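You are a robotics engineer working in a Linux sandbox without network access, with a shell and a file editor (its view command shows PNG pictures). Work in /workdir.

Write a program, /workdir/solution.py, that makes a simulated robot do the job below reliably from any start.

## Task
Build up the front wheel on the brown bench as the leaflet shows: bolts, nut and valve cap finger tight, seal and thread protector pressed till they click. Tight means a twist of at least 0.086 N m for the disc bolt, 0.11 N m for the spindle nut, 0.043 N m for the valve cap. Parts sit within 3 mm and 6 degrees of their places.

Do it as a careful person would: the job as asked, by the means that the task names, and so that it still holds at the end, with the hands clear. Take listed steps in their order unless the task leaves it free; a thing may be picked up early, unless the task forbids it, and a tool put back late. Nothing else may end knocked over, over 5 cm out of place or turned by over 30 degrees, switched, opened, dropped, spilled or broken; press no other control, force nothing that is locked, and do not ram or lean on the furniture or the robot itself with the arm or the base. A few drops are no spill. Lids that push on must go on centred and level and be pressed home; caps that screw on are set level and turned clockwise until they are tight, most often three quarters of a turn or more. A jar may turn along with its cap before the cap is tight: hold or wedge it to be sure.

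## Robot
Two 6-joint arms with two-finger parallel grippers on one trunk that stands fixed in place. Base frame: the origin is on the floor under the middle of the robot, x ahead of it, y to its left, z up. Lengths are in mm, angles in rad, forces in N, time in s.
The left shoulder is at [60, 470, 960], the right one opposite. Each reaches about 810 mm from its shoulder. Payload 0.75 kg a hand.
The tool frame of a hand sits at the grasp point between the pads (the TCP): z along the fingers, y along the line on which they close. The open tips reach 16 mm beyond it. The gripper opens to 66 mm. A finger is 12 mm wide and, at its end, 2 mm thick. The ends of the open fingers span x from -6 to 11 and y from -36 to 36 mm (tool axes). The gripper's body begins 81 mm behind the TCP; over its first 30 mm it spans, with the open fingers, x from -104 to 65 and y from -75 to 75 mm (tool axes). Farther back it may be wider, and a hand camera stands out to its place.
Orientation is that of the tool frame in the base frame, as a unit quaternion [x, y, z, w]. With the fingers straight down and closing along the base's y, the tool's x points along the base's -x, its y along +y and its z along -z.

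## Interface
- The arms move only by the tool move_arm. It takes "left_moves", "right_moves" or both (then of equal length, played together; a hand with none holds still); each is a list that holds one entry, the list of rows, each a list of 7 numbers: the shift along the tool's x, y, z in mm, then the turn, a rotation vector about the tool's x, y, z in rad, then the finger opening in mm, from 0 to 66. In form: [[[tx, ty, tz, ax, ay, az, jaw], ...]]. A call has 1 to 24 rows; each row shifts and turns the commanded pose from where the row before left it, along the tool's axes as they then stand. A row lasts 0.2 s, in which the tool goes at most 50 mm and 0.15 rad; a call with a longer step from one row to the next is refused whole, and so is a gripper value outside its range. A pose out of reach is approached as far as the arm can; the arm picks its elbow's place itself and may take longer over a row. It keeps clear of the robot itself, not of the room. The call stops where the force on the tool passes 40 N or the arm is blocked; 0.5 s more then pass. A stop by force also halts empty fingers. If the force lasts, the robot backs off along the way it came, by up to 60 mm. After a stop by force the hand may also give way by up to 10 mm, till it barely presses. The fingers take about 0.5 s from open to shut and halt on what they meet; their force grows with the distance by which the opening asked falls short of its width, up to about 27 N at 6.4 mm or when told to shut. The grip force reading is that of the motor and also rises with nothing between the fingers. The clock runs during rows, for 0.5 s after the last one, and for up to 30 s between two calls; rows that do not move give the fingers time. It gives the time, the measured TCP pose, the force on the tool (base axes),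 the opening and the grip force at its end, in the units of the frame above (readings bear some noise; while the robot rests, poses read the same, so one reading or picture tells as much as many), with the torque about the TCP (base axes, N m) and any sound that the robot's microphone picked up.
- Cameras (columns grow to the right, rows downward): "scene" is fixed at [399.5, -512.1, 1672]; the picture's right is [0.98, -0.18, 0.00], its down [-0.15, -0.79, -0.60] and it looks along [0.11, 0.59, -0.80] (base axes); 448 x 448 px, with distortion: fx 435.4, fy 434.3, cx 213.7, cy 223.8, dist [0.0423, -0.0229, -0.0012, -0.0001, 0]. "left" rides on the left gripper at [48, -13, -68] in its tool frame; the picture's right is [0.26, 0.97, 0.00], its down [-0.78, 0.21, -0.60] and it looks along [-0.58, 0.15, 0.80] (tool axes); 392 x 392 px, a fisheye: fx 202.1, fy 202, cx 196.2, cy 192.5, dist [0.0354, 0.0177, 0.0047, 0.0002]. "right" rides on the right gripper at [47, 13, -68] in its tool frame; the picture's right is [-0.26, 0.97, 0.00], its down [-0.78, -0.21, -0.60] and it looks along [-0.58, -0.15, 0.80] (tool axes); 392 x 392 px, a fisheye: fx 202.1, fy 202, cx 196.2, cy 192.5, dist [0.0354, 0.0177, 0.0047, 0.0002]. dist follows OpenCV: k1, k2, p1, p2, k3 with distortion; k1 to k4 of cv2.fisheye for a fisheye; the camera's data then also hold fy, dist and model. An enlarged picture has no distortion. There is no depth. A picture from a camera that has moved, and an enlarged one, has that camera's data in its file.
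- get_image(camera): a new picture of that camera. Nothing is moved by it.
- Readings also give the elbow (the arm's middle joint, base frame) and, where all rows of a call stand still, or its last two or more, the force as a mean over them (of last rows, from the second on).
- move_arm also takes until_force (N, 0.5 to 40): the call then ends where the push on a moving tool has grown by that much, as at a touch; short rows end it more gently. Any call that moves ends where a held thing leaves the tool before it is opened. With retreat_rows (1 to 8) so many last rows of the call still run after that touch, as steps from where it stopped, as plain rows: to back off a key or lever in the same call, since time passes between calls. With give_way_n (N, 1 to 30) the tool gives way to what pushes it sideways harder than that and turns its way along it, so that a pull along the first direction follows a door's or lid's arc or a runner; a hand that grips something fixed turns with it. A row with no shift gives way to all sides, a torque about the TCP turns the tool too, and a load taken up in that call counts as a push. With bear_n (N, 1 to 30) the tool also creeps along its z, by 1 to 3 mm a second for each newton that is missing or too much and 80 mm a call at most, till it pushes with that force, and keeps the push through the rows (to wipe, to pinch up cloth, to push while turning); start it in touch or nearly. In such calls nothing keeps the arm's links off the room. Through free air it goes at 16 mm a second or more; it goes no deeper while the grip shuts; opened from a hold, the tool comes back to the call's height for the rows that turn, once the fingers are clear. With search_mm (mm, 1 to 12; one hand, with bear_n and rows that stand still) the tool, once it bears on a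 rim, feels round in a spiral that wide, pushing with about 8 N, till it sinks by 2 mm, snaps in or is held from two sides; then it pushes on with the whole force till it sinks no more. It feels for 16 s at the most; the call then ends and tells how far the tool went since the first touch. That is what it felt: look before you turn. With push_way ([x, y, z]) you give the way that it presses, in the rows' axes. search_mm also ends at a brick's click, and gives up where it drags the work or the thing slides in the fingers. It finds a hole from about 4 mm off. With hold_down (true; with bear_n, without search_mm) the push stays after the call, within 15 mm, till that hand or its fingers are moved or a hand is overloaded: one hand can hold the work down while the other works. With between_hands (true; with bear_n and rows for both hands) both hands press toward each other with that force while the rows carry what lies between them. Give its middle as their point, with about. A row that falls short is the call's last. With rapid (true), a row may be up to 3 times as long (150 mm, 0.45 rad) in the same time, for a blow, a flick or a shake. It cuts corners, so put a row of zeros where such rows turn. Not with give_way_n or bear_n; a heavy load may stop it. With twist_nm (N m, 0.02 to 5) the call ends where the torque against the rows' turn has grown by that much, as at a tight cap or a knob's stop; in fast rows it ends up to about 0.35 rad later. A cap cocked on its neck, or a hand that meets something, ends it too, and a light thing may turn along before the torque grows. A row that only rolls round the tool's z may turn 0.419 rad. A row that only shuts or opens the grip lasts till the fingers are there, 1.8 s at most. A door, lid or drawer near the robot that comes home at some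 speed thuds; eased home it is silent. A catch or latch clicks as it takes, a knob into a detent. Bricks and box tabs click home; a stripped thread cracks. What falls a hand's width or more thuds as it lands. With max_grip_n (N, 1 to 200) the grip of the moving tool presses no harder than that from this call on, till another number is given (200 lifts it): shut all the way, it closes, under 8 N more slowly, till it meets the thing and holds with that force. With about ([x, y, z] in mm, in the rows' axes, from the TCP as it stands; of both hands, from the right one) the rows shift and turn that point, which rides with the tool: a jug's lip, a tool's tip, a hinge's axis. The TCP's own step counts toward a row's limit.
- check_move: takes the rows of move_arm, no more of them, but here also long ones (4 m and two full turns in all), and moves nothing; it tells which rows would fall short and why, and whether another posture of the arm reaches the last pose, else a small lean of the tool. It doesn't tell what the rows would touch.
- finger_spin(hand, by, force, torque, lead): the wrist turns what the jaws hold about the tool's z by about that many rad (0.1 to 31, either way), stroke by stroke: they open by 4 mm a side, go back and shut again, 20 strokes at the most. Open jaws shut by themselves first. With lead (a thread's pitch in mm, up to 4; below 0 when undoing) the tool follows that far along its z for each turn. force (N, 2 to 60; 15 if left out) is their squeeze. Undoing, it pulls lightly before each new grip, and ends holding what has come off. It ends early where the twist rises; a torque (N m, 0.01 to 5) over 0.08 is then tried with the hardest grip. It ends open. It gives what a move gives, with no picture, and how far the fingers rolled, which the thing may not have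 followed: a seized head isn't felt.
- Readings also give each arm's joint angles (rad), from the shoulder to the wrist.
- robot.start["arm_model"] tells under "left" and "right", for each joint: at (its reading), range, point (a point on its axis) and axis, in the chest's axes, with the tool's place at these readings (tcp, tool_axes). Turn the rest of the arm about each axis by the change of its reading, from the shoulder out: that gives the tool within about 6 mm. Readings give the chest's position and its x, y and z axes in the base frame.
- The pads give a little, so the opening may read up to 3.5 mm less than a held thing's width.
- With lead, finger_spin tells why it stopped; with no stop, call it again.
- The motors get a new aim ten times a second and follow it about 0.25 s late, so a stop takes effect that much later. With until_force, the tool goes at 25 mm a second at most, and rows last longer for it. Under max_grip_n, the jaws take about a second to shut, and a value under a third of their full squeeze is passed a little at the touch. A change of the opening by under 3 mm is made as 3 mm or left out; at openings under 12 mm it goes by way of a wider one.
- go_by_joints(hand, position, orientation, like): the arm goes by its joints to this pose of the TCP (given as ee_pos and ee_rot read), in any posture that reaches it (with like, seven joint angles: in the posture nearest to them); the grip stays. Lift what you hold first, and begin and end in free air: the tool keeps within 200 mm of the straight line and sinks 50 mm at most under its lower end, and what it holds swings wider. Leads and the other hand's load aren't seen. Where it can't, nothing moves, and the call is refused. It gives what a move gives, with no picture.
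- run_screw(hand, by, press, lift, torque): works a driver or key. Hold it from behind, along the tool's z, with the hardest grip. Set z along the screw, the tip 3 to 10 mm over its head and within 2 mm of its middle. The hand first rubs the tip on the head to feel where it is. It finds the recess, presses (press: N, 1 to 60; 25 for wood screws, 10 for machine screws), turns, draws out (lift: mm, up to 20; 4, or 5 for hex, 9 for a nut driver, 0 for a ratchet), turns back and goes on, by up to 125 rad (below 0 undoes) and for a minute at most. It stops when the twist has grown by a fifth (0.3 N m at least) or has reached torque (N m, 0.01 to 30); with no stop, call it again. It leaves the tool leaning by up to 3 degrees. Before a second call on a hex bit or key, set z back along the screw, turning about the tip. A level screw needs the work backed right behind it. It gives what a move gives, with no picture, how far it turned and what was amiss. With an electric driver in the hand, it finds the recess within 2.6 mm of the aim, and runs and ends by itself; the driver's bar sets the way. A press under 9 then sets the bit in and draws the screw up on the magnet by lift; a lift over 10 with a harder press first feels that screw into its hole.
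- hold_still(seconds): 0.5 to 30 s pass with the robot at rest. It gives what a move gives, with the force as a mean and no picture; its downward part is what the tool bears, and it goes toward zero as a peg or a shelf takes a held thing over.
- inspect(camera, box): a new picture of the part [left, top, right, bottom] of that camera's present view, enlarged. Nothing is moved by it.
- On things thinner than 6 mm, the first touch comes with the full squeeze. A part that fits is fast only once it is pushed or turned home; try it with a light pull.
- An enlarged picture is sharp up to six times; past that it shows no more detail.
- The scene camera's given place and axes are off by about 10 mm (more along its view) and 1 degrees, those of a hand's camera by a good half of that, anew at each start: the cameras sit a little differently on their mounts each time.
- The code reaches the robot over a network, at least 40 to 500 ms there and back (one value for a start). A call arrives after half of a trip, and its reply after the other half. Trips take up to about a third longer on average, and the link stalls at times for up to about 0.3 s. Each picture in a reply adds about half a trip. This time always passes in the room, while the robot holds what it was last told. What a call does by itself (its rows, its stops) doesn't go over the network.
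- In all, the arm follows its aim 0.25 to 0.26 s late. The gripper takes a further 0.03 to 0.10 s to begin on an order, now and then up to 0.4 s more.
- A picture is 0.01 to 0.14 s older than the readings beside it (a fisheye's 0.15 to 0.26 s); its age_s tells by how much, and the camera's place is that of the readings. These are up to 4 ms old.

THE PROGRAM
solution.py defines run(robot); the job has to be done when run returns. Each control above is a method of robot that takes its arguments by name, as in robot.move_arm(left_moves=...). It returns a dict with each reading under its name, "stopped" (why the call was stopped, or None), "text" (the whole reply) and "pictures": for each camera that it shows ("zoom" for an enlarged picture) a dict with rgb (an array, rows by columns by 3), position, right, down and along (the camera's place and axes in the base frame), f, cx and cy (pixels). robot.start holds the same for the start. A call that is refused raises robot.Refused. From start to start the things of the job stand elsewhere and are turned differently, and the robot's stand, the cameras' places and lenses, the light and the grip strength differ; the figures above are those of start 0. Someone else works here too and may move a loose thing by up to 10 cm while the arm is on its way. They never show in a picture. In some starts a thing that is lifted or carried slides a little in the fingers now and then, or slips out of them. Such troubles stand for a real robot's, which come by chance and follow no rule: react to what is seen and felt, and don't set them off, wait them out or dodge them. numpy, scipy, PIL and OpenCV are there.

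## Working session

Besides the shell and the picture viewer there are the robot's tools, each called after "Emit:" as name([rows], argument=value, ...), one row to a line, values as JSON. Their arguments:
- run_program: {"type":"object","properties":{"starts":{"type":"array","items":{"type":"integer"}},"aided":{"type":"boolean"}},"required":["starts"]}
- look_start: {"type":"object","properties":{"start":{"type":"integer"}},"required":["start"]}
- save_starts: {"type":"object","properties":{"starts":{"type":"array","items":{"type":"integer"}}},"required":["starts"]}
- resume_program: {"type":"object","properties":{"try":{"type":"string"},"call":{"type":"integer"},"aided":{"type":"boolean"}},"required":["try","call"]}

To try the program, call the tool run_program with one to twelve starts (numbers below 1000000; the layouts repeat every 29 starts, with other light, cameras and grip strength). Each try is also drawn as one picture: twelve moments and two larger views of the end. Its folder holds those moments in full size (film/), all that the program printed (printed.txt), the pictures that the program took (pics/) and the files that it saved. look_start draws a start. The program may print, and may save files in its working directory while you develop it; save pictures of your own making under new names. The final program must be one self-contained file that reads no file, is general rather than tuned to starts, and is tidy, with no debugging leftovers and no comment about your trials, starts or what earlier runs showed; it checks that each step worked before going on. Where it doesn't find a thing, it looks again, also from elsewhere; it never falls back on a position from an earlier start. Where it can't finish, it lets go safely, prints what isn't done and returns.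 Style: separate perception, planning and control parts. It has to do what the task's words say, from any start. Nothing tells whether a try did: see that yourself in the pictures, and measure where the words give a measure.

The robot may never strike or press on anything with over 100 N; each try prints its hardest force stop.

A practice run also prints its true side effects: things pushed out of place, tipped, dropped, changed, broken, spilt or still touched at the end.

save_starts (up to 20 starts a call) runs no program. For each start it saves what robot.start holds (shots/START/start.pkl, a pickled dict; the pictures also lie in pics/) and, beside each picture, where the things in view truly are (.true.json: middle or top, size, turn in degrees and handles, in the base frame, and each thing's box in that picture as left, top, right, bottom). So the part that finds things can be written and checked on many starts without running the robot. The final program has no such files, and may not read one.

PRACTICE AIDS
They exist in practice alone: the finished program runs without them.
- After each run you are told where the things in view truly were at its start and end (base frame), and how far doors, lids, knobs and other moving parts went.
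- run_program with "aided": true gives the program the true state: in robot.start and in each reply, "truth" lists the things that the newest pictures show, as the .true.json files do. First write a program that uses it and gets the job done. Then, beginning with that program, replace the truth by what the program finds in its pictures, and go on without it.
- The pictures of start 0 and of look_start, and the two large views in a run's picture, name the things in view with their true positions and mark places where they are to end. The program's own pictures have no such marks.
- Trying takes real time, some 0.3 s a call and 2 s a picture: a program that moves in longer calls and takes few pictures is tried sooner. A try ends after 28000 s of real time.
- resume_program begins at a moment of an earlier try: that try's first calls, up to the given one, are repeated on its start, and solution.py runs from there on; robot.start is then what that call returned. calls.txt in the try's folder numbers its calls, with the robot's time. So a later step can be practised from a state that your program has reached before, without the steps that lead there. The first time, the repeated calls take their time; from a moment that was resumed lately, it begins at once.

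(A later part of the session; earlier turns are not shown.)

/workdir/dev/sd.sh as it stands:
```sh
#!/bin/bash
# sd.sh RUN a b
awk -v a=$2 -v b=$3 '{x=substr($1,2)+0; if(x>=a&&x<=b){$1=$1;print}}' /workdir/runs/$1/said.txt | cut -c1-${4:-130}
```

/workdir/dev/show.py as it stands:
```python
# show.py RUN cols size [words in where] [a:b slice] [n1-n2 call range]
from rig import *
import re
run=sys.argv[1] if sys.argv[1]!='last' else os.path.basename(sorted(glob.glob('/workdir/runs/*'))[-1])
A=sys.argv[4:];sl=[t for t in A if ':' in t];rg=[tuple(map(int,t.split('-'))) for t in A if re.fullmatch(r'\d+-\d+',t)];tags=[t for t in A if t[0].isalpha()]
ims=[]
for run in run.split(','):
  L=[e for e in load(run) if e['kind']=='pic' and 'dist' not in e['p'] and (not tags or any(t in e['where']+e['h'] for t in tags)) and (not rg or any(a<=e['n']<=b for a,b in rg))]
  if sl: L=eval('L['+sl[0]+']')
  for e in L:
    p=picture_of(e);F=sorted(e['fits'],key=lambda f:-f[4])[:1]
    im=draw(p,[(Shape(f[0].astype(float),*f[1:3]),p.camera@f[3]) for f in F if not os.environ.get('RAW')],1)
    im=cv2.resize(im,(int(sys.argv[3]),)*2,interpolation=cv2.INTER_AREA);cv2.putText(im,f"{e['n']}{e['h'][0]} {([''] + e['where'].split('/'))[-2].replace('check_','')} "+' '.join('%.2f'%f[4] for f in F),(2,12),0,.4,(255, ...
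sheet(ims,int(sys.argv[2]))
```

```bash
cd /workdir/dev; python3 show.py 061_start25 4 300 262-264 315-320 374-377; ./sd.sh 061_start25 255 320; cat ../src/f_plan.py | sed -n 1,420p
```

```text
[261 312s] cp 1
[261 312s] relay disc bolt right 7.76
[264 318s] TROUBLE the disc bolt isn't where it was @see<take<ready_to_raise<ferry_to_stand
[281 339s] lying? disc bolt [ 354.1 -116.63 748.8 ] 0.95 1.00
[305 362s] lying? disc bolt [ 364. -178.96 748.8 ] 0.42 1.00
[306 362s] lying? disc bolt [ 408.62 -176.49 748.8 ] 0.38 1.00
[317 375s] found again disc bolt [ 354.1 -116.63 748.8 ] True
[317 375s] relay disc bolt right 7.76
[320 382s] TROUBLE the disc bolt isn't where it was @see<take<ready_to_raise<ferry_to_stand
# =====================================================================================
# Planning: postures and routes that keep clear of the room
# =====================================================================================

JOINT_LOW = np.array([-3.0, -1.7, 0.33, -2.3, 0.2, -2.9])
JOINT_HIGH = np.array([3.0, 1.19, 2.9, 2.3, 2.1, 2.9])
LEANS = np.array([10, 0, 20, 30, 40, 50]) * DEG
ROOMY = 18.0    # more clearance than this makes a grip no better
FINGER_POINTS = 132     # so many of the hand's points, the first ones, are on the fingers


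@lru_cache(maxsize=64)
def hand_points(opening, lens_y=0):
    """Points on the hand's skin, in the tool's frame."""
    depths = np.array([16, 8, 0, -8, -16, -24, -32, -40, -48, -60, -73])
    back, front, inner, outer = (np.interp(depths, [-73, -48, -33, 16], sizes) for sizes in (
        [-21, -28, -22, -5], [21, 30, 25, 10.7], [0, 7, 5.5, 0], [28, 28, 24, 3]))
    points = [np.c_[x, side * (opening / 2 + y), depths]
              for x, y, side in product((back, (back + front) / 2, front), (inner, outer), (-1, 1))]
    blocks = [((-20, 20), range(-75, 76, 15), (-78, -100)),             # rail
              ((44, 66), (lens_y - 13, lens_y + 13), (-72, -95)),       # camera
              ((-38, 32), (-20, 20), (-88, -130)),                      # body
              ((-112, -85, -60), (-23, 0, 23), (-96, -140)),            # bracket
              ((-37, 22), (-37, 0, 37), (-135, -165, -200))]            # wrist
    return np.vstack(points + [list(product(*block)) for block in blocks])


def finger_gap(tool, opening, points):
    """The least distance of these points from the two wedge-shaped fingers."""
    x, y, z = apply(inverse(tool), points).T
    back, out = 16 - z, np.abs(y) - opening / 2
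    return np.max([-back, 0.94 * (-2 - 0.364 * back - x), 0.94 * (x - 8.6 - 0.37 * back),
                   0.11 * back - out, 0.95 * (out - 2 - 0.33 * back)], 0).min()


def post_points(at, radius, low, high, rings=9):
    """Points on the wall of an upright post."""
    rim = radius * level(np.arange(16) * np.pi / 8) + [at[0], at[1], 0]
    return np.vstack([rim + z * UP for z in np.linspace(low, high, rings)])


def box_gap(points, low, high):
    out = np.maximum(np.array(low) - points, points - np.array(high))
    return length(np.maximum(out, 0)) + np.minimum(out.max(-1), 0)


def post_gap(points, x, y, radius, top):
    out, over = np.hypot(points[..., 0] - x, points[..., 1] - y) - radius, points[..., 2] - top
    return np.hypot(np.maximum(out, 0), np.maximum(over, 0)) + np.minimum(np.maximum(out, over), 0)


def rack_posts(bolts):
    """Posts that fill the rack with these bolts in it; its empty holes may be at either end."""
    first, last = max(product(bolts, bolts), key=lambda pair: length(pair[0] - pair[1]))
    rack = pose(rot_z(heading(last - first)), first)
    return [(*apply(rack, [x, y, 0])[:2], 10, BENCH + 20)
            for x, y in product(np.linspace(length(last - first) - 130, 130, 12), (-9, 9))]


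def hand_pose(place, yaw, lean, point=TOE):
    """The tool's pose that brings a point of the hand to this place."""
    axes = tool_axes(yaw, lean)
    return pose(axes, np.asarray(place, float) - axes @ point)


def grip_pose(axis, toe, yaw, lean, roll=0.0):
    """The tool's pose with the pads at an upright axis and the toes at this height."""
    tool = hand_pose([axis[0], axis[1], 0], yaw, lean, PAD)
    tool = shifted(tool, (toe - apply(tool, TOE)[2]) * UP)
    return turned(tool, from_rotvec(roll * level(yaw)), apply(tool, PAD)) if roll else tool


def kept_above(tool, z):
    """The tool's pose, raised if need be till the fingers end at this height."""
    return shifted(tool, max(0, z - apply(tool, [TOE, HEEL])[:, 2].min()) * UP)


def lying_grip(part, lean):
    """The tool's pose across a lying part; the lean is the one it has once the part is upright."""
    tool = hand_pose(apply(part.pose, 0.61 * part.kind.height * UP), heading(part.pose[:3, 2]),
                     lean - tilt_of(part.pose), PAD)
    return kept_above(tool, BENCH + 0.8)


def poses_round(tool, axis, angle, step=0.1):
    """The poses of a swing about an upright axis."""
    count = int(abs(angle) / step) + 1
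    return [turned(tool, rot_z(angle * (i + 1) / count), axis) for i in range(count)]


def yaw_of(tool):
    return heading(np.cross(tool[:3, 1], UP))


def lean_of(tool):
    return np.arctan2(-tool[2, 0], -tool[2, 2])


def hold_of(tool, part):
    """The pose in the tool's frame of a part that the closing pads have set straight."""
    own = inverse(part.pose) @ tool
    axes = tool_axes((part.lying and part.kind.flats) * 30 * DEG, lean_of(own)).T
    pinched = apply(own, PAD)[2] * UP
    return pose(axes, apply(inverse(own), pinched) * [1, 0, 1] - axes @ pinched)


def bite_of(tool, kind, place):
    """How far an upright part could stand to either side before the pads would squeeze it out."""
    rim = polygon(np.array([(-9, 0, -4), (-2, 0, 16), (9, 0, 16), (16, 0, -4)]), 0.5).edges[:, :3]
    bites = []
    for side in (-0.5, 0.5):
        pad = apply(tool, rim + [0, side * kind.width, 0]) - place
        ahead = pad[pad[:, 2] < 0.8 * kind.height] @ level(yaw_of(tool))
        bites.append(min(ahead.max(initial=-20), -ahead.min(initial=20)))
    return min(bites) + 0.1 * kind.width


def poses_between(a, b, count):
    turn = to_rotvec(a[:3, :3].T @ b[:3, :3])
    start, way = apply(a, TIP), apply(b, TIP) - apply(a, TIP)
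    steps = [(a[:3, :3] @ from_rotvec(turn * t), t) for t in np.arange(1, count + 1) / count]
    return [pose(axes, start + way * t - axes @ TIP) for axes, t in steps]


class Room:
    """What the arms have to keep clear of. Loose things are lists of upright posts."""

    def __init__(self):
        self.wheel = None
        self.posts = {}

    @property
    def hub(self):
        return self.wheel[:3, 3]

    def note(self, part):
        radius = 0.55 * part.kind.width
        self.posts[part] = [(*part.place[:2], radius, part.top[2])]
        if part.lying:
            self.posts[part] = [(x, y, radius, z + radius)
                                for x, y, z in np.linspace(part.place, part.top, 9)[1::2]]

    def forget(self, place):
        """Drops the parts that were noted at this place."""
        self.posts = {thing: posts for thing, posts in self.posts.items()
                      if not (isinstance(thing, Part) and length(thing.middle - place) < 15)}

    def small_posts(self):
        return [post for thing, posts in self.posts.items() if not isinstance(thing, str)
                for post in posts]

    def note_disc(self, disc):
        self.posts["disc"] = [(*disc[:2, 3], 110, DISC_REST)]

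    def note_wheel(self, wheel):
        self.wheel = wheel
        x, y, _ = self.hub
        self.posts["hub"] = [(x, y, 50, SPIGOT + 10), (x, y, 6, SPINDLE_TOP + 6), (x, y, 110, SPIGOT)]
        x, y, z = apply(wheel, VALVE)
        self.posts["valve"] = [(x, y, 6, z + 6)]

    def gap(self, points, ignore=()):
        """Distance from each point to the nearest obstacle."""
        gaps = [box_gap(points, (-900, -612, 0), (181, 612, 836))]
        if "bench" not in ignore:
            gaps.append(points[..., 2] - BENCH)
        if self.wheel is None:
            return np.minimum(gaps[0], box_gap(points, (250, -900, 0), (2000, 900, SPINDLE_TOP)))
        own = points - [self.hub[0], self.hub[1], 0]
        radius = length(own[..., :2])
        gaps += [np.hypot(radius - 246, own[..., 2] - 815) - 35,                # tyre
                 post_gap(own, 0, 0, 215, 838),                                 # rim and spokes
                 box_gap(np.abs(own), (0, 152, 0), (226, 225, 775)),            # wheel stand
                 box_gap(own, (143, -2000, 0), (900, 2000, 902)),               # shelf
                 box_gap(own, (150, -330, 0), (900, 330, 1200)),                # leaflet
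                 box_gap(own, (-2000, 565, 0), (900, 2000, 2000)),              # wall
                 box_gap(own, (-340, -2000, 0), (900, -560, 765))]              # the next bench
        posts = [post for thing, posts in self.posts.items() if thing not in ignore for post in posts]
        if posts:
            gaps.append(post_gap(points[..., None, :], *np.transpose(posts)).min(-1))
        return np.min(gaps, 0)

    def is_free(self, spot):
        return self.gap(spot + 3 * UP, ["bench"]) > 35


@dataclass(order=True)
class Grasp:
    """A pose of the tool for taking a part; grasps compare by their merit."""
    merit: float = -np.inf
    tool: np.ndarray = field(default=None, compare=False)
    opening: float = 0.0


@dataclass(order=True)
class Stroke:
    """A turn of the leaning hand about an upright axis, clockwise from first to last.

    Where the spindle leaves no room for that, it is taken between the fingers as a brace: the left
    finger rests on it while the right one bears on the part.
    """
    merit: float
    lean: float
    first: float
    last: float
    brace: np.ndarray = field(default=None, compare=False)      # the spindle, seen from the axis

    @property
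    def middle(self):
        return (self.first + self.last) / 2

    @property
    def entry(self):
        """A heading with which the hand can come down holding the part."""
        return self.middle if self.brace is None else heading(-self.brace)

    def spread(self, yaw):
        """By how much the brace keeps the fingers wider than the part."""
        return 0.0 if self.brace is None else max(0.0, rot_z(-yaw) @ self.brace @ [0.11, 1, 0])

    def tools(self, axis, toe):
        """The poses from first to last; a braced finger also draws back to roll the part."""
        count = int((self.first - self.last) / 0.138) + 2
        leads = np.linspace(2, -2, count) * (self.brace is not None)
        return [grip_pose(axis + rot_z(yaw) @ [lead, self.spread(yaw) / 2, 0], toe, yaw, self.lean)
                for yaw, lead in zip(np.linspace(self.first, self.last, count), leads)]


class Planner:
    """Finds the postures and routes of one arm."""

    def __init__(self, linkage, room):
        self.linkage, self.room = linkage, room
        self.lens_y = -14 * np.sign(linkage.shoulder[1])

    def bearing_of(self, place):
        return heading(np.asarray(place) - self.linkage.shoulder)

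    def reaches(self, tool, elbow=0.0):
        """Whether the arm can take this pose with its elbow bent by at least so much."""
        q = self.linkage.joints(tool)
        return bool(np.all(q > JOINT_LOW) and np.all(q < JOINT_HIGH) and q[2] > elbow)

    def strain(self, tool):
        """Grows as the arm nears its full stretch, or the wrist is straight or wound up."""
        q = self.linkage.joints(tool)
        return (np.interp(q[2], [0.3, 0.75, 1.1], [3.2, 0.5, 0]) + 6 * max(0, 0.5 - q[4])
                + 0.4 * abs(q[3]) + 0.4 * abs(q[5]))

    def clearance(self, tool, opening, ignore=(), load=()):
        """The least distance of the hand, its load and the forearm from the room."""
        skin = apply(tool, hand_points(round(opening), self.lens_y))
        _, points, _ = self.linkage.frames(self.linkage.joints(tool))
        gaps = self.room.gap(np.vstack([skin, apply(tool, np.reshape(load, (-1, 3))),
                                        np.linspace(points[2], points[3], 5)]), ignore)
        return min(gaps[:-5].min(), gaps[-5:].min() - 40, skin[FINGER_POINTS:, 2].min() - BENCH)

    def best_grasp(self, options, opening, ignore):
        """The best of these grips, each given with how far its lean is from the favoured one."""
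        best = Grasp()
        for tool, unfavoured in options:
            if self.reaches(tool) and self.reaches(shifted(tool, 40 * UP)):
                ease = 30 - 4 * self.strain(tool) - 6 * abs(unfavoured)
                if ease + ROOMY > best.merit:
                    gap = self.clearance(tool, opening, ("bench", *ignore))
                    if gap > 6 and ease + min(gap, ROOMY) > best.merit:
                        best = Grasp(ease + min(gap, ROOMY), tool, opening)
        return best

    def grasp(self, kind, place, leans, turn=None, ignore=()):
        """The best plain grip on an upright part; turn is that of its flats."""
        bearing, toe = self.bearing_of(place), max(place[2] + kind.toe, BENCH - 1)
        yaws = bearing + np.arange(-100, 101, 10) * DEG
        if kind.flats and turn is not None:
            yaws = bearing + wrap(turn - bearing, 60 * DEG) + np.arange(-2, 3) * 60 * DEG
        return self.best_grasp(((grip_pose(place, toe, yaw, lean), lean - leans[0])
                                for lean, yaw in product(leans, yaws)), kind.width + 12, ignore)

    def lying_grasp(self, part, leans):
        """The best grip across a lying part, with one of these leans from its axis."""
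        return self.best_grasp(((lying_grip(part, lean), 0) for lean in leans),
                               LYING[part.kind].girth + 14, [part])

    def moving_grasp(self, part):
        """The best grip, across or lengthwise, with which a lying part can be laid elsewhere."""
        best, kind = Grasp(), part.kind
        for quarter, lean, short in product(range(4), np.arange(-30, 51, 10) * DEG, (0, 2, -2)):
            opening, height = (LYING[kind].girth + 9, 0.61 * kind.height)
            if quarter % 2:
                opening, height = kind.height + 10, kind.height / 2
            yaw = heading(part.pose[:3, 2]) + quarter * np.pi / 2
            place = apply(part.pose, height * UP) - short * level(yaw)
            tool = kept_above(hand_pose(place, yaw, lean, PAD), BENCH + 0.8)
            if opening < 50 and self.reaches(tool) and self.reaches(shifted(tool, 40 * UP)):
                gap = self.clearance(tool, opening, ("bench", part))
                merit = (np.interp(gap, [-100, 3, 15], [-100, 3, 8]) - 0.5 * self.strain(tool)
                         - quarter % 2 - abs(short) / 2)
                best = max(best, Grasp(merit, tool, opening))
        return best

    def cramped_grasp(self, kind, place, ignore):
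        """The best grip, rolled or shallow if need be, on a part that is hard to get at."""
        opening = (1.15 if kind.flats else 1) * kind.width + 7

        def grasp(settings):
            yaw, lean, roll, higher, shorter = settings
            toe = max(kind.toe, 2 + (opening / 2 + 2) * abs(np.sin(roll))) + 10 * higher
            tool = grip_pose(place - 10 * shorter * level(yaw), place[2] + toe, yaw, lean, roll)
            if not (self.reaches(tool) and -0.3 < lean < 1 and abs(roll) < 0.6 and higher >= 0):
                return Grasp()
            gap = self.clearance(tool, opening, ("bench", *ignore))
            return Grasp(np.interp(gap, [-100, 3, 10], [-100, 3, 6]) - 0.5 * self.strain(tool)
                         + np.interp(bite_of(tool, kind, place), [-20, 2.5, 5], [-45, 0, 2])
                         - 4 * abs(roll) - higher, tool, opening)

        steps = np.random.default_rng(0).normal(size=(300, 5)) * np.geomspace(0.15, 0.01, 300)[:, None]
        grid = product(np.arange(0, 6.28, 0.25), np.arange(-0.1, 1, 0.2), (-0.5, -0.25, 0, 0.25, 0.5))
        found = []
        for settings in sorted(([*g, 0.1, 0] for g in grid), key=grasp)[-4:]:
            best = grasp(settings)
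            for step in steps:
                other = grasp(settings + step)
                if other > best:
                    best, settings = other, settings + step
            found.append(best)
        return max(found)

    def way_out(self, grasp, count, ignore):
        """Poses, 5 mm apart, that lead up from a grip; the first keep the part between the pads."""
        path, across = [grasp.tool], grasp.tool[:3, 1]
        ways = np.vstack([UP, *(level(np.arange(8) * np.pi / 4) + z * UP for z in (3, 1, 0.15))])
        for step in range(count):
            options = unit(ways - (step < 4) * np.outer(ways @ across, across))
            tools = list(filter(self.reaches, (shifted(path[-1], 5 * way) for way in options
                                               if way[2] > 0)))
            path.append(max(tools or path[-1:], key=lambda tool: 0.4 * tool[2, 3] + min(
                self.clearance(tool, grasp.opening, ("bench", *ignore)), 6 + step / 2)))
        return path

    def views(self, place, distance=200):
        """Merits and poses, the best first, of slanting looks at a place along the fingers."""
        views, yaws = [], self.bearing_of(place) + np.arange(-80, 81, 20) * DEG
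        for yaw, lean in product(yaws, np.array([10, 25, 40, 55]) * DEG):
            tool = hand_pose(place, yaw, lean, np.array([48 - 0.2 * distance, 0, distance - 70]))
            if self.reaches(tool) and self.clearance(tool, 66) > 25:
                sight = np.linspace(place, apply(tool, LENS), 9)[2:]
                gap = self.room.gap(sight, ("bench", *self.room.posts)).min()
                views.append((min(gap, 60) / 20 - self.strain(tool) - 3 * abs(lean - 25 * DEG), tool))
        return sorted(views, key=lambda view: -view[0])

    def varied_views(self, place, count):
        """Poses, as unlike as can be, in which the camera sees the place ahead of the fingers."""
        bearing, tools = self.bearing_of(place), []
        nearest = min(length((place - self.linkage.shoulder)[:2]) - 20, 700)
        for back, side, height, yaw, lean in product((0, 60, 130), (-130, 0, 130), (955, 1020, 1090),
                                                     range(-75, 76, 25), range(0, 61, 15)):
            tip = self.linkage.shoulder * [1, 1, 0] + rot_z(bearing) @ [nearest - back, side, height]
            tool = hand_pose(tip, bearing + yaw * DEG, lean * DEG)
            sight = unit(place - apply(tool, LENS))
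            x, y, z = sight @ tool[:3, :3]
            if (sight[2] < -0.5 and -0.25 * z < x < 0.15 * z and abs(y) < 0.6 * z
                    and self.reaches(tool) and self.strain(tool) < 2
                    and self.clearance(tool, 66) > 40):
                tools.append(tool)
        joints, chosen = np.array([self.linkage.joints(tool) for tool in tools]), []
        novelty = 1 / (1 + length(joints - joints.mean(0)))
        for _ in range(min(count, len(tools))):
            chosen.append(novelty.argmax())
            novelty = length((joints[:, None] - joints[chosen]) * [4, 2, 2, 1, 2, 1]).min(1)
        return [tools[i] for i in chosen]

    def strokes(self, axis, toes, opening, angle, posts=None):
        """For each lean, the best first, a turn of up to this angle that is free at these heights."""
        found, yaws = {}, self.bearing_of(axis) + np.arange(120, -121, -3) * DEG
        for lean in np.arange(5, 51 if posts is None else 56, 5) * DEG:
            run = []
            for yaw in yaws:
                tools = [grip_pose(axis, toe, yaw, lean) for toe in toes]
                if not (all(self.reaches(tool, 0.6) for tool in tools)
                        and (posts is None or finger_gap(tools[0], opening, posts) > 2)
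                        and self.clearance(tools[0], opening, ("hub", "valve")) > 6):
                    run = []
                    continue
                run = [item for item in run if item[0] - yaw < angle + DEG]
                run.append((yaw, max(map(self.strain, tools))))
                merit = np.sqrt(run[0][0] - yaw) - 0.25 * lean - 0.12 * max(s for _, s in run)
                stroke = Stroke(merit, lean, run[0][0], yaw)
                found[lean] = max(stroke, found.get(lean, stroke))
        return sorted(found.values(), reverse=True)

    def bolt_strokes(self, axis):
        """Free strokes past the spindle, or braced ones where those would be too short."""
        hub, toes = self.room.hub, (872, 900)
        free = self.strokes(axis, toes, 22, 120 * DEG, post_points(hub, 6, SPIGOT, SPINDLE_TOP))
        line_to_bolt, braced = heading(axis - hub), []
        if free and free[0].first - free[0].last > 38 * DEG:
            return free
        for lean in np.array([40, 45, 50, 55]) * DEG:
            yaws = [yaw for yaw in line_to_bolt + np.arange(45, -4, -3) * DEG
                    if self.reaches(grip_pose(axis, toes[0] + 8, yaw, lean), 0.55)]
            if yaws and yaws[-1] < line_to_bolt:
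                strain = max(self.strain(grip_pose(axis, toes[1], yaw, lean)) for yaw in yaws)
                braced.append(Stroke(np.sqrt(yaws[0] - yaws[-1]) - 0.25 * lean - 0.12 * strain,
                                     lean, yaws[0], yaws[-1], hub - axis))
        return sorted(braced, reverse=True) or free

    def lifted(self, tool, by):
        """The pose that much higher, drawn in as far as the arm's reach demands."""
        tool = shifted(tool, by * UP)
        wrist = self.linkage.wrist(tool)
        excess = length(wrist[:2]) - np.sqrt(max(595 ** 2 - wrist[2] ** 2, 0))
        return shifted(tool, -max(excess, 0) * level(heading(wrist)))

    def swing(self, a, b, step):
        """Postures from one pose to another with every joint moving evenly."""
        qa, qb = self.linkage.joints(a), self.linkage.joints(b)
        marks = [self.linkage.tool(q) for q in np.linspace(qa, qb, 5)]
        hops = [twist_between(*pair) for pair in zip(marks, marks[1:])]
        count = 4 * max(max(length(hop[:3]) / step, length(hop[3:]) / 0.11) for hop in hops)
        count = int(max(count, np.abs(qb - qa).max() / 0.15)) + 1
```

View /tmp/m.png

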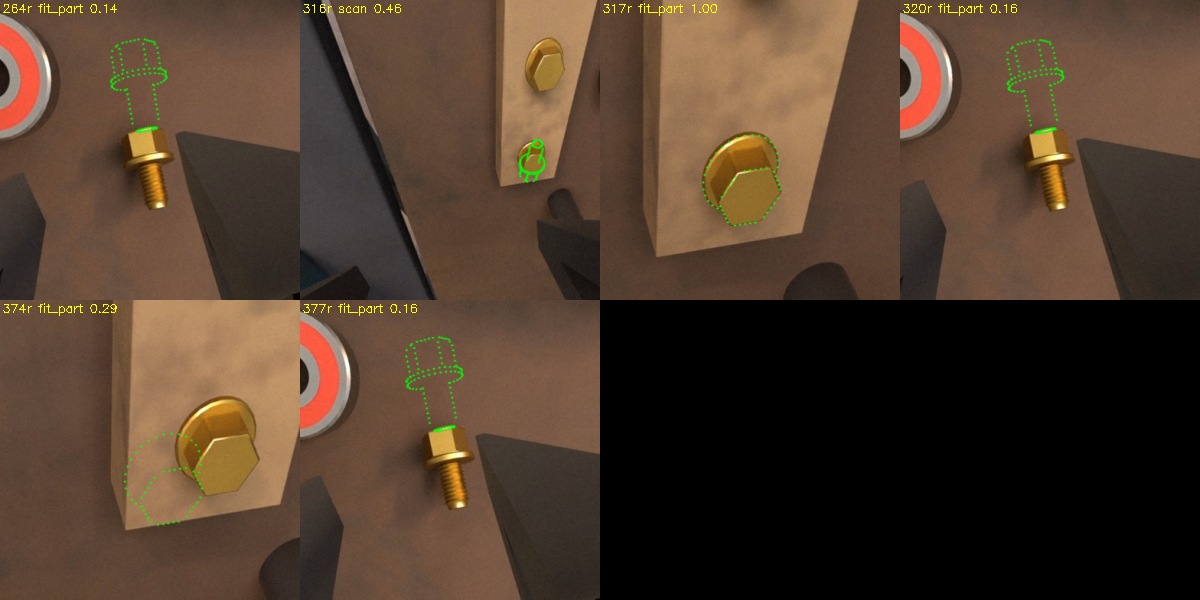

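```bash
cd /workdir; cat src/c_vision.py; sed -n 420,570p src/f_plan.py
```

```text
# =====================================================================================
# Perception: pictures, and fitting the known shapes to their edges
# =====================================================================================

class Picture:
    """A picture with its lens. `camera` is the best known pose, `reported` the robot's own."""

    def __init__(self, data):
        self.data, self.rgb = data, data["rgb"]
        u, _, v = np.linalg.svd(np.c_[data["right"], data["down"], data["along"]])
        self.reported = self.camera = pose(u @ v, data["position"])
        self.size, self.centre = self.rgb.shape[1], np.array([data["cx"], data["cy"]]) - 0.5
        self.tone = cv2.GaussianBlur(16 * np.sqrt(self.rgb.astype(np.float32) + 5), (0, 0), 0.8)
        self.free = np.zeros(self.rgb.shape[:2], np.float32)
        self.free[2:-2, 2:-2] = 1
        self.screens = []

    def lens(self, points):
        """Pixels of points that are given in the camera's own axes."""
        d = self.data
        xy = points[..., :2] / np.maximum(points[..., 2:], 1e-3)
        if d.get("model") == "fisheye":
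            angle = np.arctan2(length(points[..., :2]), points[..., 2])[..., None]
            xy = unit(points[..., :2]) * angle * np.polyval([*d["dist"][::-1], 1], angle ** 2)
        elif "dist" in d:
            k1, k2, _, _, k3 = d["dist"]
            xy = xy * np.polyval([k3, k2, k1, 1], np.minimum(length(xy) ** 2, 1))[..., None]
        return xy * [d["f"], d.get("fy", d["f"])] + self.centre

    def pixels(self, points):
        return self.lens(apply(inverse(self.camera), points))

    def at_height(self, pixel, z):
        """Where the ray through a pixel of an enlarged picture meets the level z."""
        ray = self.camera[:3, :3] @ [*(pixel - self.centre), self.data["f"]]
        return self.camera[:3, 3] + ray * (z - self.camera[2, 3]) / ray[2]

    def on_level(self, point, z):
        """The place on the level z that shows where this point does."""
        eye = self.camera[:3, 3]
        return eye + (point - eye) * (z - eye[2]) / (point - eye)[2]

    def scale_at(self, point):
        """Pixels to the mm."""
        return self.data["f"] / max(apply(inverse(self.camera), point)[2], 1.0)

    def hide(self, points, margin=2):
        """Leaves out what the hull of these points covers."""
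        hull = cv2.convexHull(np.clip(self.pixels(points), -9000, 9000).astype(np.int32))
        cv2.fillConvexPoly(self.free, hull, 0)
        cv2.polylines(self.free, [hull], True, 0, 2 * margin + 1)

    def keep(self, points):
        """Leaves out all but what the hull of these points covers."""
        before = self.free.copy()
        self.hide(points, 0)
        self.free = before - self.free

    def unscreened(self, points):
        """Which points, in the camera's axes, lie behind none of the screens (convex bodies)."""
        shown = np.ones(len(points), bool)
        for faces in self.screens:
            rates = points @ faces[:, :3].T + 1e-9
            crossings = -faces[:, 3] / rates
            shown &= (np.where(rates < 0, crossings, 0).max(1)
                      > np.where(rates > 0, crossings, 1).min(1).clip(max=0.98))
        return shown

    @staticmethod
    def sample(layer, pixels):
        flat = np.clip(pixels, -9, 9000).astype(np.float32).reshape(-1, pixels.shape[-2], 2)
        out = [cv2.remap(layer, flat[i:i + 30000], None, cv2.INTER_LINEAR,
                         borderMode=cv2.BORDER_REPLICATE) for i in range(0, len(flat), 30000)]
        return np.concatenate(out).reshape(pixels.shape[:-1] + layer.shape[2:])

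    def contrast(self, pixels, normals, gap=1.0):
        """Size of the step in colour across each of these edge points."""
        step = (self.sample(self.tone, pixels + gap * normals)
                - self.sample(self.tone, pixels - gap * normals))
        return colour_step(step) * self.sample(self.free, pixels)

    def colour(self, points):
        """Median colour at those of the points that are in view, or None."""
        pixels = self.pixels(points)
        seen = self.sample(self.free, pixels) > 0.5
        if seen.mean() < 0.25:
            return None
        return np.median(self.sample(self.rgb, pixels)[seen], axis=0)


def colour_step(step):
    """Size of a difference in tone, with a change of hue counting more than one of shade."""
    grey = step.mean(-1)
    return np.sqrt(grey ** 2 + 3 * ((step - grey[..., None]) ** 2).mean(-1))


@dataclass
class Shape:
    """The edges by which a thing is known, in its own frame, and what may hide them."""
    edges: np.ndarray = field(default_factory=lambda: np.zeros((0, 6)))
    walls: tuple = ()
    solids: tuple = ()

    def __add__(self, other):
        return Shape(np.vstack([self.edges, other.edges]), self.walls + other.walls,
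                     self.solids + other.solids)

    def narrowed(self, factor):
        """The same shape squashed along y."""
        return Shape(self.edges * np.tile([1, factor, 1], 2), (),
                     tuple((x, y, factor * r, low, high) for x, y, r, low, high in self.solids))

    def moved(self, frame):
        """Its edges after a change of pose."""
        return Shape(np.hstack([apply(frame, self.edges[:, :3]),
                                self.edges[:, 3:] @ frame[:3, :3].T]))

    def above(self, z):
        return Shape(self.edges[self.edges[:, 2] > z],
                     tuple((x, y, r, max(low, z), high) for x, y, r, low, high in self.walls
                           if high > z + 3), self.solids)

    def seen_from(self, eye):
        """Points and directions of the edges and outlines that show from there."""
        edges = [self.edges]
        for x, y, radius, low, high in self.walls:
            toward = eye[:2] - [x, y]
            spread = np.arccos(min(radius / length(toward), 1))
            for side in (-spread, spread):
                foot = radius * level(heading(toward) + side) + [x, y, 0]
                edges.append(line(foot + low * UP, foot + high * UP).edges)
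        edges = np.vstack(edges)
        points, sight = edges[:, :3], eye - edges[:, :3]
        shown = np.ones(len(edges), bool)
        for x, y, radius, low, high in self.solids:
            ends = np.sort((np.array([low + 0.2, high - 0.2]) - points[:, 2:])
                           / (sight[:, 2:] + 1e-9)).clip(0, 1)
            to_axis = [x, y] - points[:, :2]
            t = ((to_axis * sight[:, :2]).sum(1) / (length(sight[:, :2]) ** 2 + 1e-9))
            gap = length(to_axis - t.clip(ends[:, 0], ends[:, 1])[:, None] * sight[:, :2])
            shown &= (gap > radius - 0.15) | (ends[:, 0] == ends[:, 1])
        return edges[shown, :3], edges[shown, 3:]


def line(a, b, spacing=1.5):
    a, b = np.array(a, float), np.array(b, float)
    count = max(2, int(length(b - a) / spacing))
    t = (np.arange(count)[:, None] + 1) / (count + 1)
    return Shape(np.hstack([a + t * (b - a), np.tile(unit(b - a), (count, 1))]))


def ring(radius, z, at=(0, 0), count=None):
    angles = np.linspace(0, 2 * np.pi, count or int(16 + 2 * radius), endpoint=False)
    return Shape(np.hstack([radius * level(angles) + [at[0], at[1], z], level(angles + np.pi / 2)]))


def arc(radius, start, end, count=6):
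    angles = np.linspace(start, end, count)
    return Shape(np.hstack([radius * level(angles), level(angles + np.pi / 2)]))


def polygon(corners, spacing=1.5):
    return sum((line(a, b, spacing) for a, b in zip(corners, np.roll(corners, -1, 0))), Shape())


def hexagon(across, z):
    """Its flats face along y."""
    return polygon(across / np.sqrt(3) * level(SIXTHS) + z * UP, 1.2)


def hexagon_ridges(across, low, high):
    return sum((line(corner + low * UP, corner + high * UP)
                for corner in across / np.sqrt(3) * level(SIXTHS)), Shape())


def solid(radius, low, high, at=(0, 0)):
    return Shape(solids=((at[0], at[1], radius, low, high),))


def wall(radius, low, high, at=(0, 0)):
    return Shape(walls=((at[0], at[1], radius, low, high),)) + solid(radius, low, high, at)


def sleeve(radius, bore, height):
    return sum((ring(r, z) for r, z in product((radius - 0.3, bore), (0, height))),
               wall(radius, 0, height))


@dataclass
class Fit:
    """A shape matched in a picture: its pose, the same from the camera, and how sure it is."""
    pose: np.ndarray
    from_camera: np.ndarray
    information: np.ndarray
    support: float
    in_view: float

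    def good(self, support=0.6, in_view=0.4):
        return self.support >= support and self.in_view >= in_view


def outline(picture, shape, from_camera):
    """The shape's points that face the camera, their pixels and the edges' normals there."""
    points, along = shape.seen_from(inverse(from_camera)[:3, 3])
    shown = picture.unscreened(apply(from_camera, points))
    points, along = points[shown], along[shown]
    pixels = picture.lens(apply(from_camera, points))
    tangents = unit(picture.lens(apply(from_camera, points + 0.05 * along)) - pixels)
    return points, pixels, tangents[:, ::-1] * [1, -1]


def nearest_edges(picture, pixels, normals, reach):
    """For each point the distance to the likeliest edge along its normal, and a weight."""
    half = np.ceil(2.5 * reach) + 3
    offsets = np.arange(-half, half + 0.1, 0.5)
    probes = pixels[:, None] + offsets[:, None] * normals[:, None]
    tones = picture.sample(picture.tone, probes)
    slope = colour_step(tones[:, 4:] - tones[:, :-4])
    before, here, after, offsets = slope[:, :-2], slope[:, 1:-1], slope[:, 2:], offsets[3:-3]
    peaks = (here > before) & (here >= after) & (here > 3.5)
    peaks &= picture.sample(picture.free, probes)[:, 3:-3] > 0.99
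    score = peaks * np.minimum(here, 40) * np.exp(-0.5 * (offsets / reach) ** 2)
    best = np.arange(len(pixels)), score.argmax(1)
    bend = np.minimum(before[best] - 2 * here[best] + after[best], -1e-6)
    found = score[best] > 0
    distance = offsets[best[1]] + 0.25 * (before[best] - after[best]) / bend
    return np.where(found, distance, 0), found * np.minimum(here[best] / 15, 1)


def fit_shape(picture, shape, guess, slack, reaches=(3, 2, 2, 1.5, 1, 1)):
    """Moves the shape from a guess onto the picture's edges; slack is the guess's spread."""
    start = from_camera = inverse(picture.camera) @ guess
    prior = np.diag(1 / np.square(slack))
    for reach in reaches:
        points, pixels, normals = outline(picture, shape, from_camera)
        free = picture.sample(picture.free, pixels) > 0.5 if len(points) else np.zeros(1, bool)
        if free.sum() < 8:
            return Fit(guess, start, np.zeros((6, 6)), 0.0, 0.0)
        points, pixels, normals = points[free], pixels[free], normals[free]
        distance, weight = nearest_edges(picture, pixels, normals, reach)
        pull = np.stack([((picture.lens(apply(from_camera, points + 0.01 * axis)) - pixels)
                          * normals).sum(1) / 0.01 for axis in np.eye(3)], 1)
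        slopes = np.hstack([pull, np.cross(points, pull)])
        step, drift = np.zeros(6), twist_between(start, from_camera)
        for _ in range(4):
            trust = weight / (1 + ((distance - slopes @ step) / (0.5 * reach)) ** 2) / reach ** 2
            information = slopes.T @ (slopes * trust[:, None])
            step = np.linalg.solve(information + prior,
                                   slopes.T @ (trust * distance) - prior @ drift)
        from_camera = nudged(from_camera, step)
    found = picture.camera @ from_camera
    limit = max(0.9, 0.3 * picture.scale_at(found[:3, 3]))
    on_edge = (weight > 0.3) & (np.abs(distance - slopes @ step) < limit)
    return Fit(found, from_camera, information, on_edge.mean(), free.mean())


def edge_score(picture, shape, guess, gap=1.5):
    """How well the shape in this pose lies on edges, from 0 to 1."""
    _, pixels, normals = outline(picture, shape, inverse(picture.camera) @ guess)
    contrast = picture.contrast(pixels, normals, gap)
    return (contrast / (contrast + 10)).mean()


def sweep_shape(picture, shape, guesses, reach, gap=1.5, keep=1):
    """Slides each guess level by up to reach mm; gives the poses that lie best on edges."""
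    found = []
    for guess in guesses:
        points, pixels, normals = outline(picture, shape, inverse(picture.camera) @ guess)
        if not len(points):
            continue
        thin = slice(None, None, max(1, len(points) // 70))
        middle = apply(guess, [0, 0, np.median(points[:, 2])])
        half = min(reach * picture.scale_at(middle), picture.size / 2)
        steps = np.arange(-np.ceil(half / gap), np.ceil(half / gap) + 1) * gap
        shifts = np.stack(np.meshgrid(steps, steps), -1).reshape(-1, 2)
        shifts = shifts[length(shifts) <= half + gap]
        contrast = picture.contrast(pixels[thin] + shifts[:, None], normals[thin], gap)
        score = (contrast / (contrast + 15)).mean(1)
        for _ in range(keep):
            best = score.argmax()
            place = picture.at_height(picture.pixels(middle) + shifts[best], middle[2])
            found.append((score[best], shifted(guess, place - middle)))
            score[length(shifts - shifts[best]) < 4 * gap] = 0
    return [guess for _, guess in sorted(found, key=lambda item: -item[0])]


def search_shape(picture, shape, guesses, reach, slack, tries=4, gap=2.0):
    """The best fit of a shape within reach mm of any of the guesses."""
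    starts = sweep_shape(picture, shape, guesses, reach, gap, keep=2)[:tries] or guesses[:1]
    fits = [fit_shape(picture, shape, start, slack) for start in starts]
    return max(fits, key=lambda fit: fit.support * min(fit.in_view, 0.6))


def spot_rings(picture, middle, reach, radii, grain=0.5, count=6):
    """Places on the level of middle round which edges run at these radii, with their scores."""
    def square(half):
        steps = np.arange(-int(half / grain), int(half / grain) + 1) * grain
        return steps + 1j * steps[:, None]

    grid, spokes = square(reach + max(radii)), square(max(radii) + 3 * grain)
    places = middle + np.stack([grid.real, grid.imag, 0 * grid.real], -1)
    pixels = picture.pixels(places)
    along_y, along_x = np.gradient(picture.sample(picture.tone, pixels), axis=(0, 1))
    edges = ((along_x + 1j * along_y) ** 2).mean(-1)
    edges *= picture.sample(picture.free, pixels) / (np.abs(edges) + 9)
    band = sum(np.exp(-0.5 * ((np.abs(spokes) - r) / grain) ** 2) / r for r in radii)
    kernel = band / band.sum() * np.exp(2j * np.angle(spokes))
    score = cv2.filter2D(edges.real, -1, kernel.real) + cv2.filter2D(edges.imag, -1, kernel.imag)
    peaks = (score == cv2.dilate(score, np.ones((15, 15)))) & (np.abs(grid) < reach)
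    order = np.argsort(-score[peaks])[:count]
    return list(zip(places[peaks][order], score[peaks][order]))


        count = int(max(count, np.abs(qb - qa).max() / 0.15)) + 1
        return [self.linkage.tool(q) for q in np.linspace(qa, qb, count + 1)[1:]]

    def route(self, start, goal, opening, load=(), step=35):
        """Poses that lead up, across and down, no higher than it takes to keep clear."""
        def least_gap(path):
            return min(self.clearance(tool, opening, load=load) for tool in path)

        def leg(a, b):
            return poses_between(a, b, int(np.ceil(length(b[:3, 3] - a[:3, 3]) / (0.6 * step))))

        best = -np.inf, self.swing(start, goal, step)
        for height in np.arange(min(start[2, 3], goal[2, 3]), 1120, 25):
            above = [self.lifted(tool, height - tool[2, 3]) if height > tool[2, 3] + 1 else tool
                     for tool in (start, goal)]
            up, down = leg(start, above[0]), leg(goal, above[1])
            up, down = ([end] + list(takewhile(self.reaches, way))
                        for end, way in ((start, up), (goal, down)))
            across = self.swing(up[-1], down[-1], step)
            gap = least_gap([up[-1]] + across)
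            if gap > best[0] + 1:
                best = gap, up[1:] + across + down[-2::-1]
            if gap > 28:
                break
        return best[1]


def bench_cells(hub):
    """Middles of the patches into which the bench top round the wheel is parted."""
    rows = np.arange(-280, 120, 95)
    return [np.array([hub[0] + x, hub[1] + y, BENCH]) for i, x in enumerate(rows)
            for y in np.arange(-465, 500, 95)[::(-1) ** i] if np.hypot(x, y) > 270]


@dataclass
class Handover:
    """A standing part that each planner has to be able to grip with one of its leans."""
    kind: Kind
    users: list
    height: float = 0.0

    def rate(self, spot, ignore=(), least=-np.inf):
        """The merit of the poorest grip there, if it can pass the least, and the best turn."""
        best = least, None
        for turn in np.arange(6) * 10 * DEG if self.kind.flats else [None]:
            merit = np.inf
            for planner, leans in self.users:
                if merit > best[0]:
                    grasp = planner.grasp(self.kind, spot + self.height * UP, leans, turn, ignore)
                    merit = min(merit, grasp.merit)
            best = max(best, (merit, turn), key=lambda option: option[0])
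        return best


@dataclass
class Relay:
    """A lying part that the giver has to lay down such that one of the takers can stand it up."""
    kind: Kind
    hold: np.ndarray
    giver: Planner
    takers: list

    def rate(self, spot, least=-np.inf):
        """The merit of the poorer grip there, if it can pass the least, and the best turn."""
        best = least, None
        for turn in np.arange(24) * 15 * DEG:
            part = Part(self.kind, lying_pose(self.kind, spot, turn))
            merit = self.giver.best_grasp([(part.pose @ inverse(self.hold), 0)], 40, ()).merit
            if merit > best[0]:
                merit = min(merit, max(0, *(taker.lying_grasp(part, LYING[self.kind].leans).merit
                                            for taker in self.takers)))
            best = max(best, (merit, turn), key=lambda option: option[0])
        return best


def handover_spot(room, handovers):
    """The free place on the bench that suits all these handovers best, or None."""
    best = -np.inf, None
    for x, y in product(np.arange(-295, -90, 15), np.arange(-440, -60, 15)):
        spot, merit = np.array([room.hub[0] + x, room.hub[1] + y, BENCH]), np.inf
        if room.is_free(spot):
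            for handover in handovers:
                merit = min(merit, handover.rate(spot, least=best[0])[0])
            best = max(best, (merit, spot), key=lambda option: option[0])
    return best[1]


DISC_PAD = np.array([3.4, 0.0, 6.0])     # the point of the hand that holds the disc's inner ring
DISC_ROLL = 25 * DEG


def ring_grip(window, side, lean, roll):
    """One finger in the disc's middle and one in a window; the roll keeps the disc from sagging."""
    place = 41.2 * level(window) - DISC_THICKNESS / 2 * UP
    tool = hand_pose(place, window + side * np.pi / 2, lean, DISC_PAD)
    return turned(tool, from_rotvec(-roll * level(window + np.pi / 2)), place)


def rest_points(disc):
    """Points on the bars of the rest, given the pose of the disc on it."""
    bars = [*product(range(-70, 71, 4), (-54, -48, -42, 42, 48, 54)),
            *product((-6, 0, 6), range(-40, 41, 4))]
    return apply(disc, [(x, y, z) for (x, y), z in product(bars, (-4, -10))])


def plan_disc(planner, disc, rest, tried):
    """The tool's pose in the disc's frame for taking it, and its pose for letting go on the hub."""
    hub, best = planner.room.hub, (np.inf, None)
    spindle = post_points(hub, 6, SPIGOT, SPINDLE_TOP)
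    offsets = [r * level(a) for r in range(0, 19, 2) for a in np.arange(16 if r else 1) * np.pi / 8]
    for lean, side, window in product(np.arange(10, 51, 5) * DEG, (1, -1),
                                      np.arange(22.5, 360, 45) * DEG):
        grip = ring_grip(window, side, lean, DISC_ROLL)
        take = disc @ grip
        if not (all(planner.reaches(shifted(take, z * UP), 0.9) for z in (0, 120))
                and planner.clearance(take, 33, ("bench", "disc")) > 8):
            continue
        risk = (sum(max(0, 1 - finger_gap(take, opening, rest)) for opening in (0, 8, 16, 27))
                + 2 * max(0, BENCH - 2 - apply(take, hand_points(33))[:, 2].min())
                + 2 * sum(length(take[:3, 3] - place) < 15 for place in tried) + planner.strain(take))
        for quarter, roll in product(np.arange(4) * np.pi / 2, np.array([22, 18, 14, 10]) * DEG):
            give = shifted(ring_grip(quarter + window, side, lean, roll), hub)
            give = shifted(give, (SPIGOT + 1.5 - apply(give, hand_points(25))[:, 2].min()) * UP)
            cost = risk + planner.strain(shifted(give, 55 * UP)) + 7 * (lean - roll)
            for offset in takewhile(lambda offset: cost + length(offset) / 6 < best[0], offsets):
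                tool = shifted(give, offset)
                if (finger_gap(tool, 31, spindle) > 2.5
                        and planner.reaches(shifted(tool, 55 * UP), 0.9)):
                    best = cost + length(offset) / 6, (grip, tool)
                    plan_disc.note = (round(window / DEG), side, round(lean / DEG), round(roll / DEG), offset, round(risk, 1))  # say(
    return best[1]


def disc_lift(room, disc):
    """The way in which the disc is to be lifted: straight up, or away from what is beside it."""
    rim = apply(disc, post_points((0, 0), 110, 0, 0, 1))
    return max((40 * UP + aside for aside in (0, *25 * level(np.arange(8) * np.pi / 4))),
               key=lambda way: min(room.gap(rim + way / 2, ["bench"]).min(), 15))


def spoke_grip(planner):
    """The tool's pose, in the frame of the disc on the hub, that holds one of its near spokes."""
    seat, depth, grips = pose(at=planner.room.hub + DISC_THICKNESS * UP), 11, []
    for spoke, lean in product(np.array([135, 180]) * DEG, np.arange(10, 36, 5) * DEG):
        radius = 68.5 - (depth * np.tan(lean + 20 * DEG) - 10 * np.cos(lean)) / 2
        grip = hand_pose(radius * level(spoke) - depth * UP, spoke + np.pi, lean)
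        if planner.reaches(shifted(seat @ grip, 30 * UP)):
            grips.append((planner.strain(seat @ grip) + abs(lean - 20 * DEG), grip))
    return min(grips, key=lambda option: option[0])[1]
```

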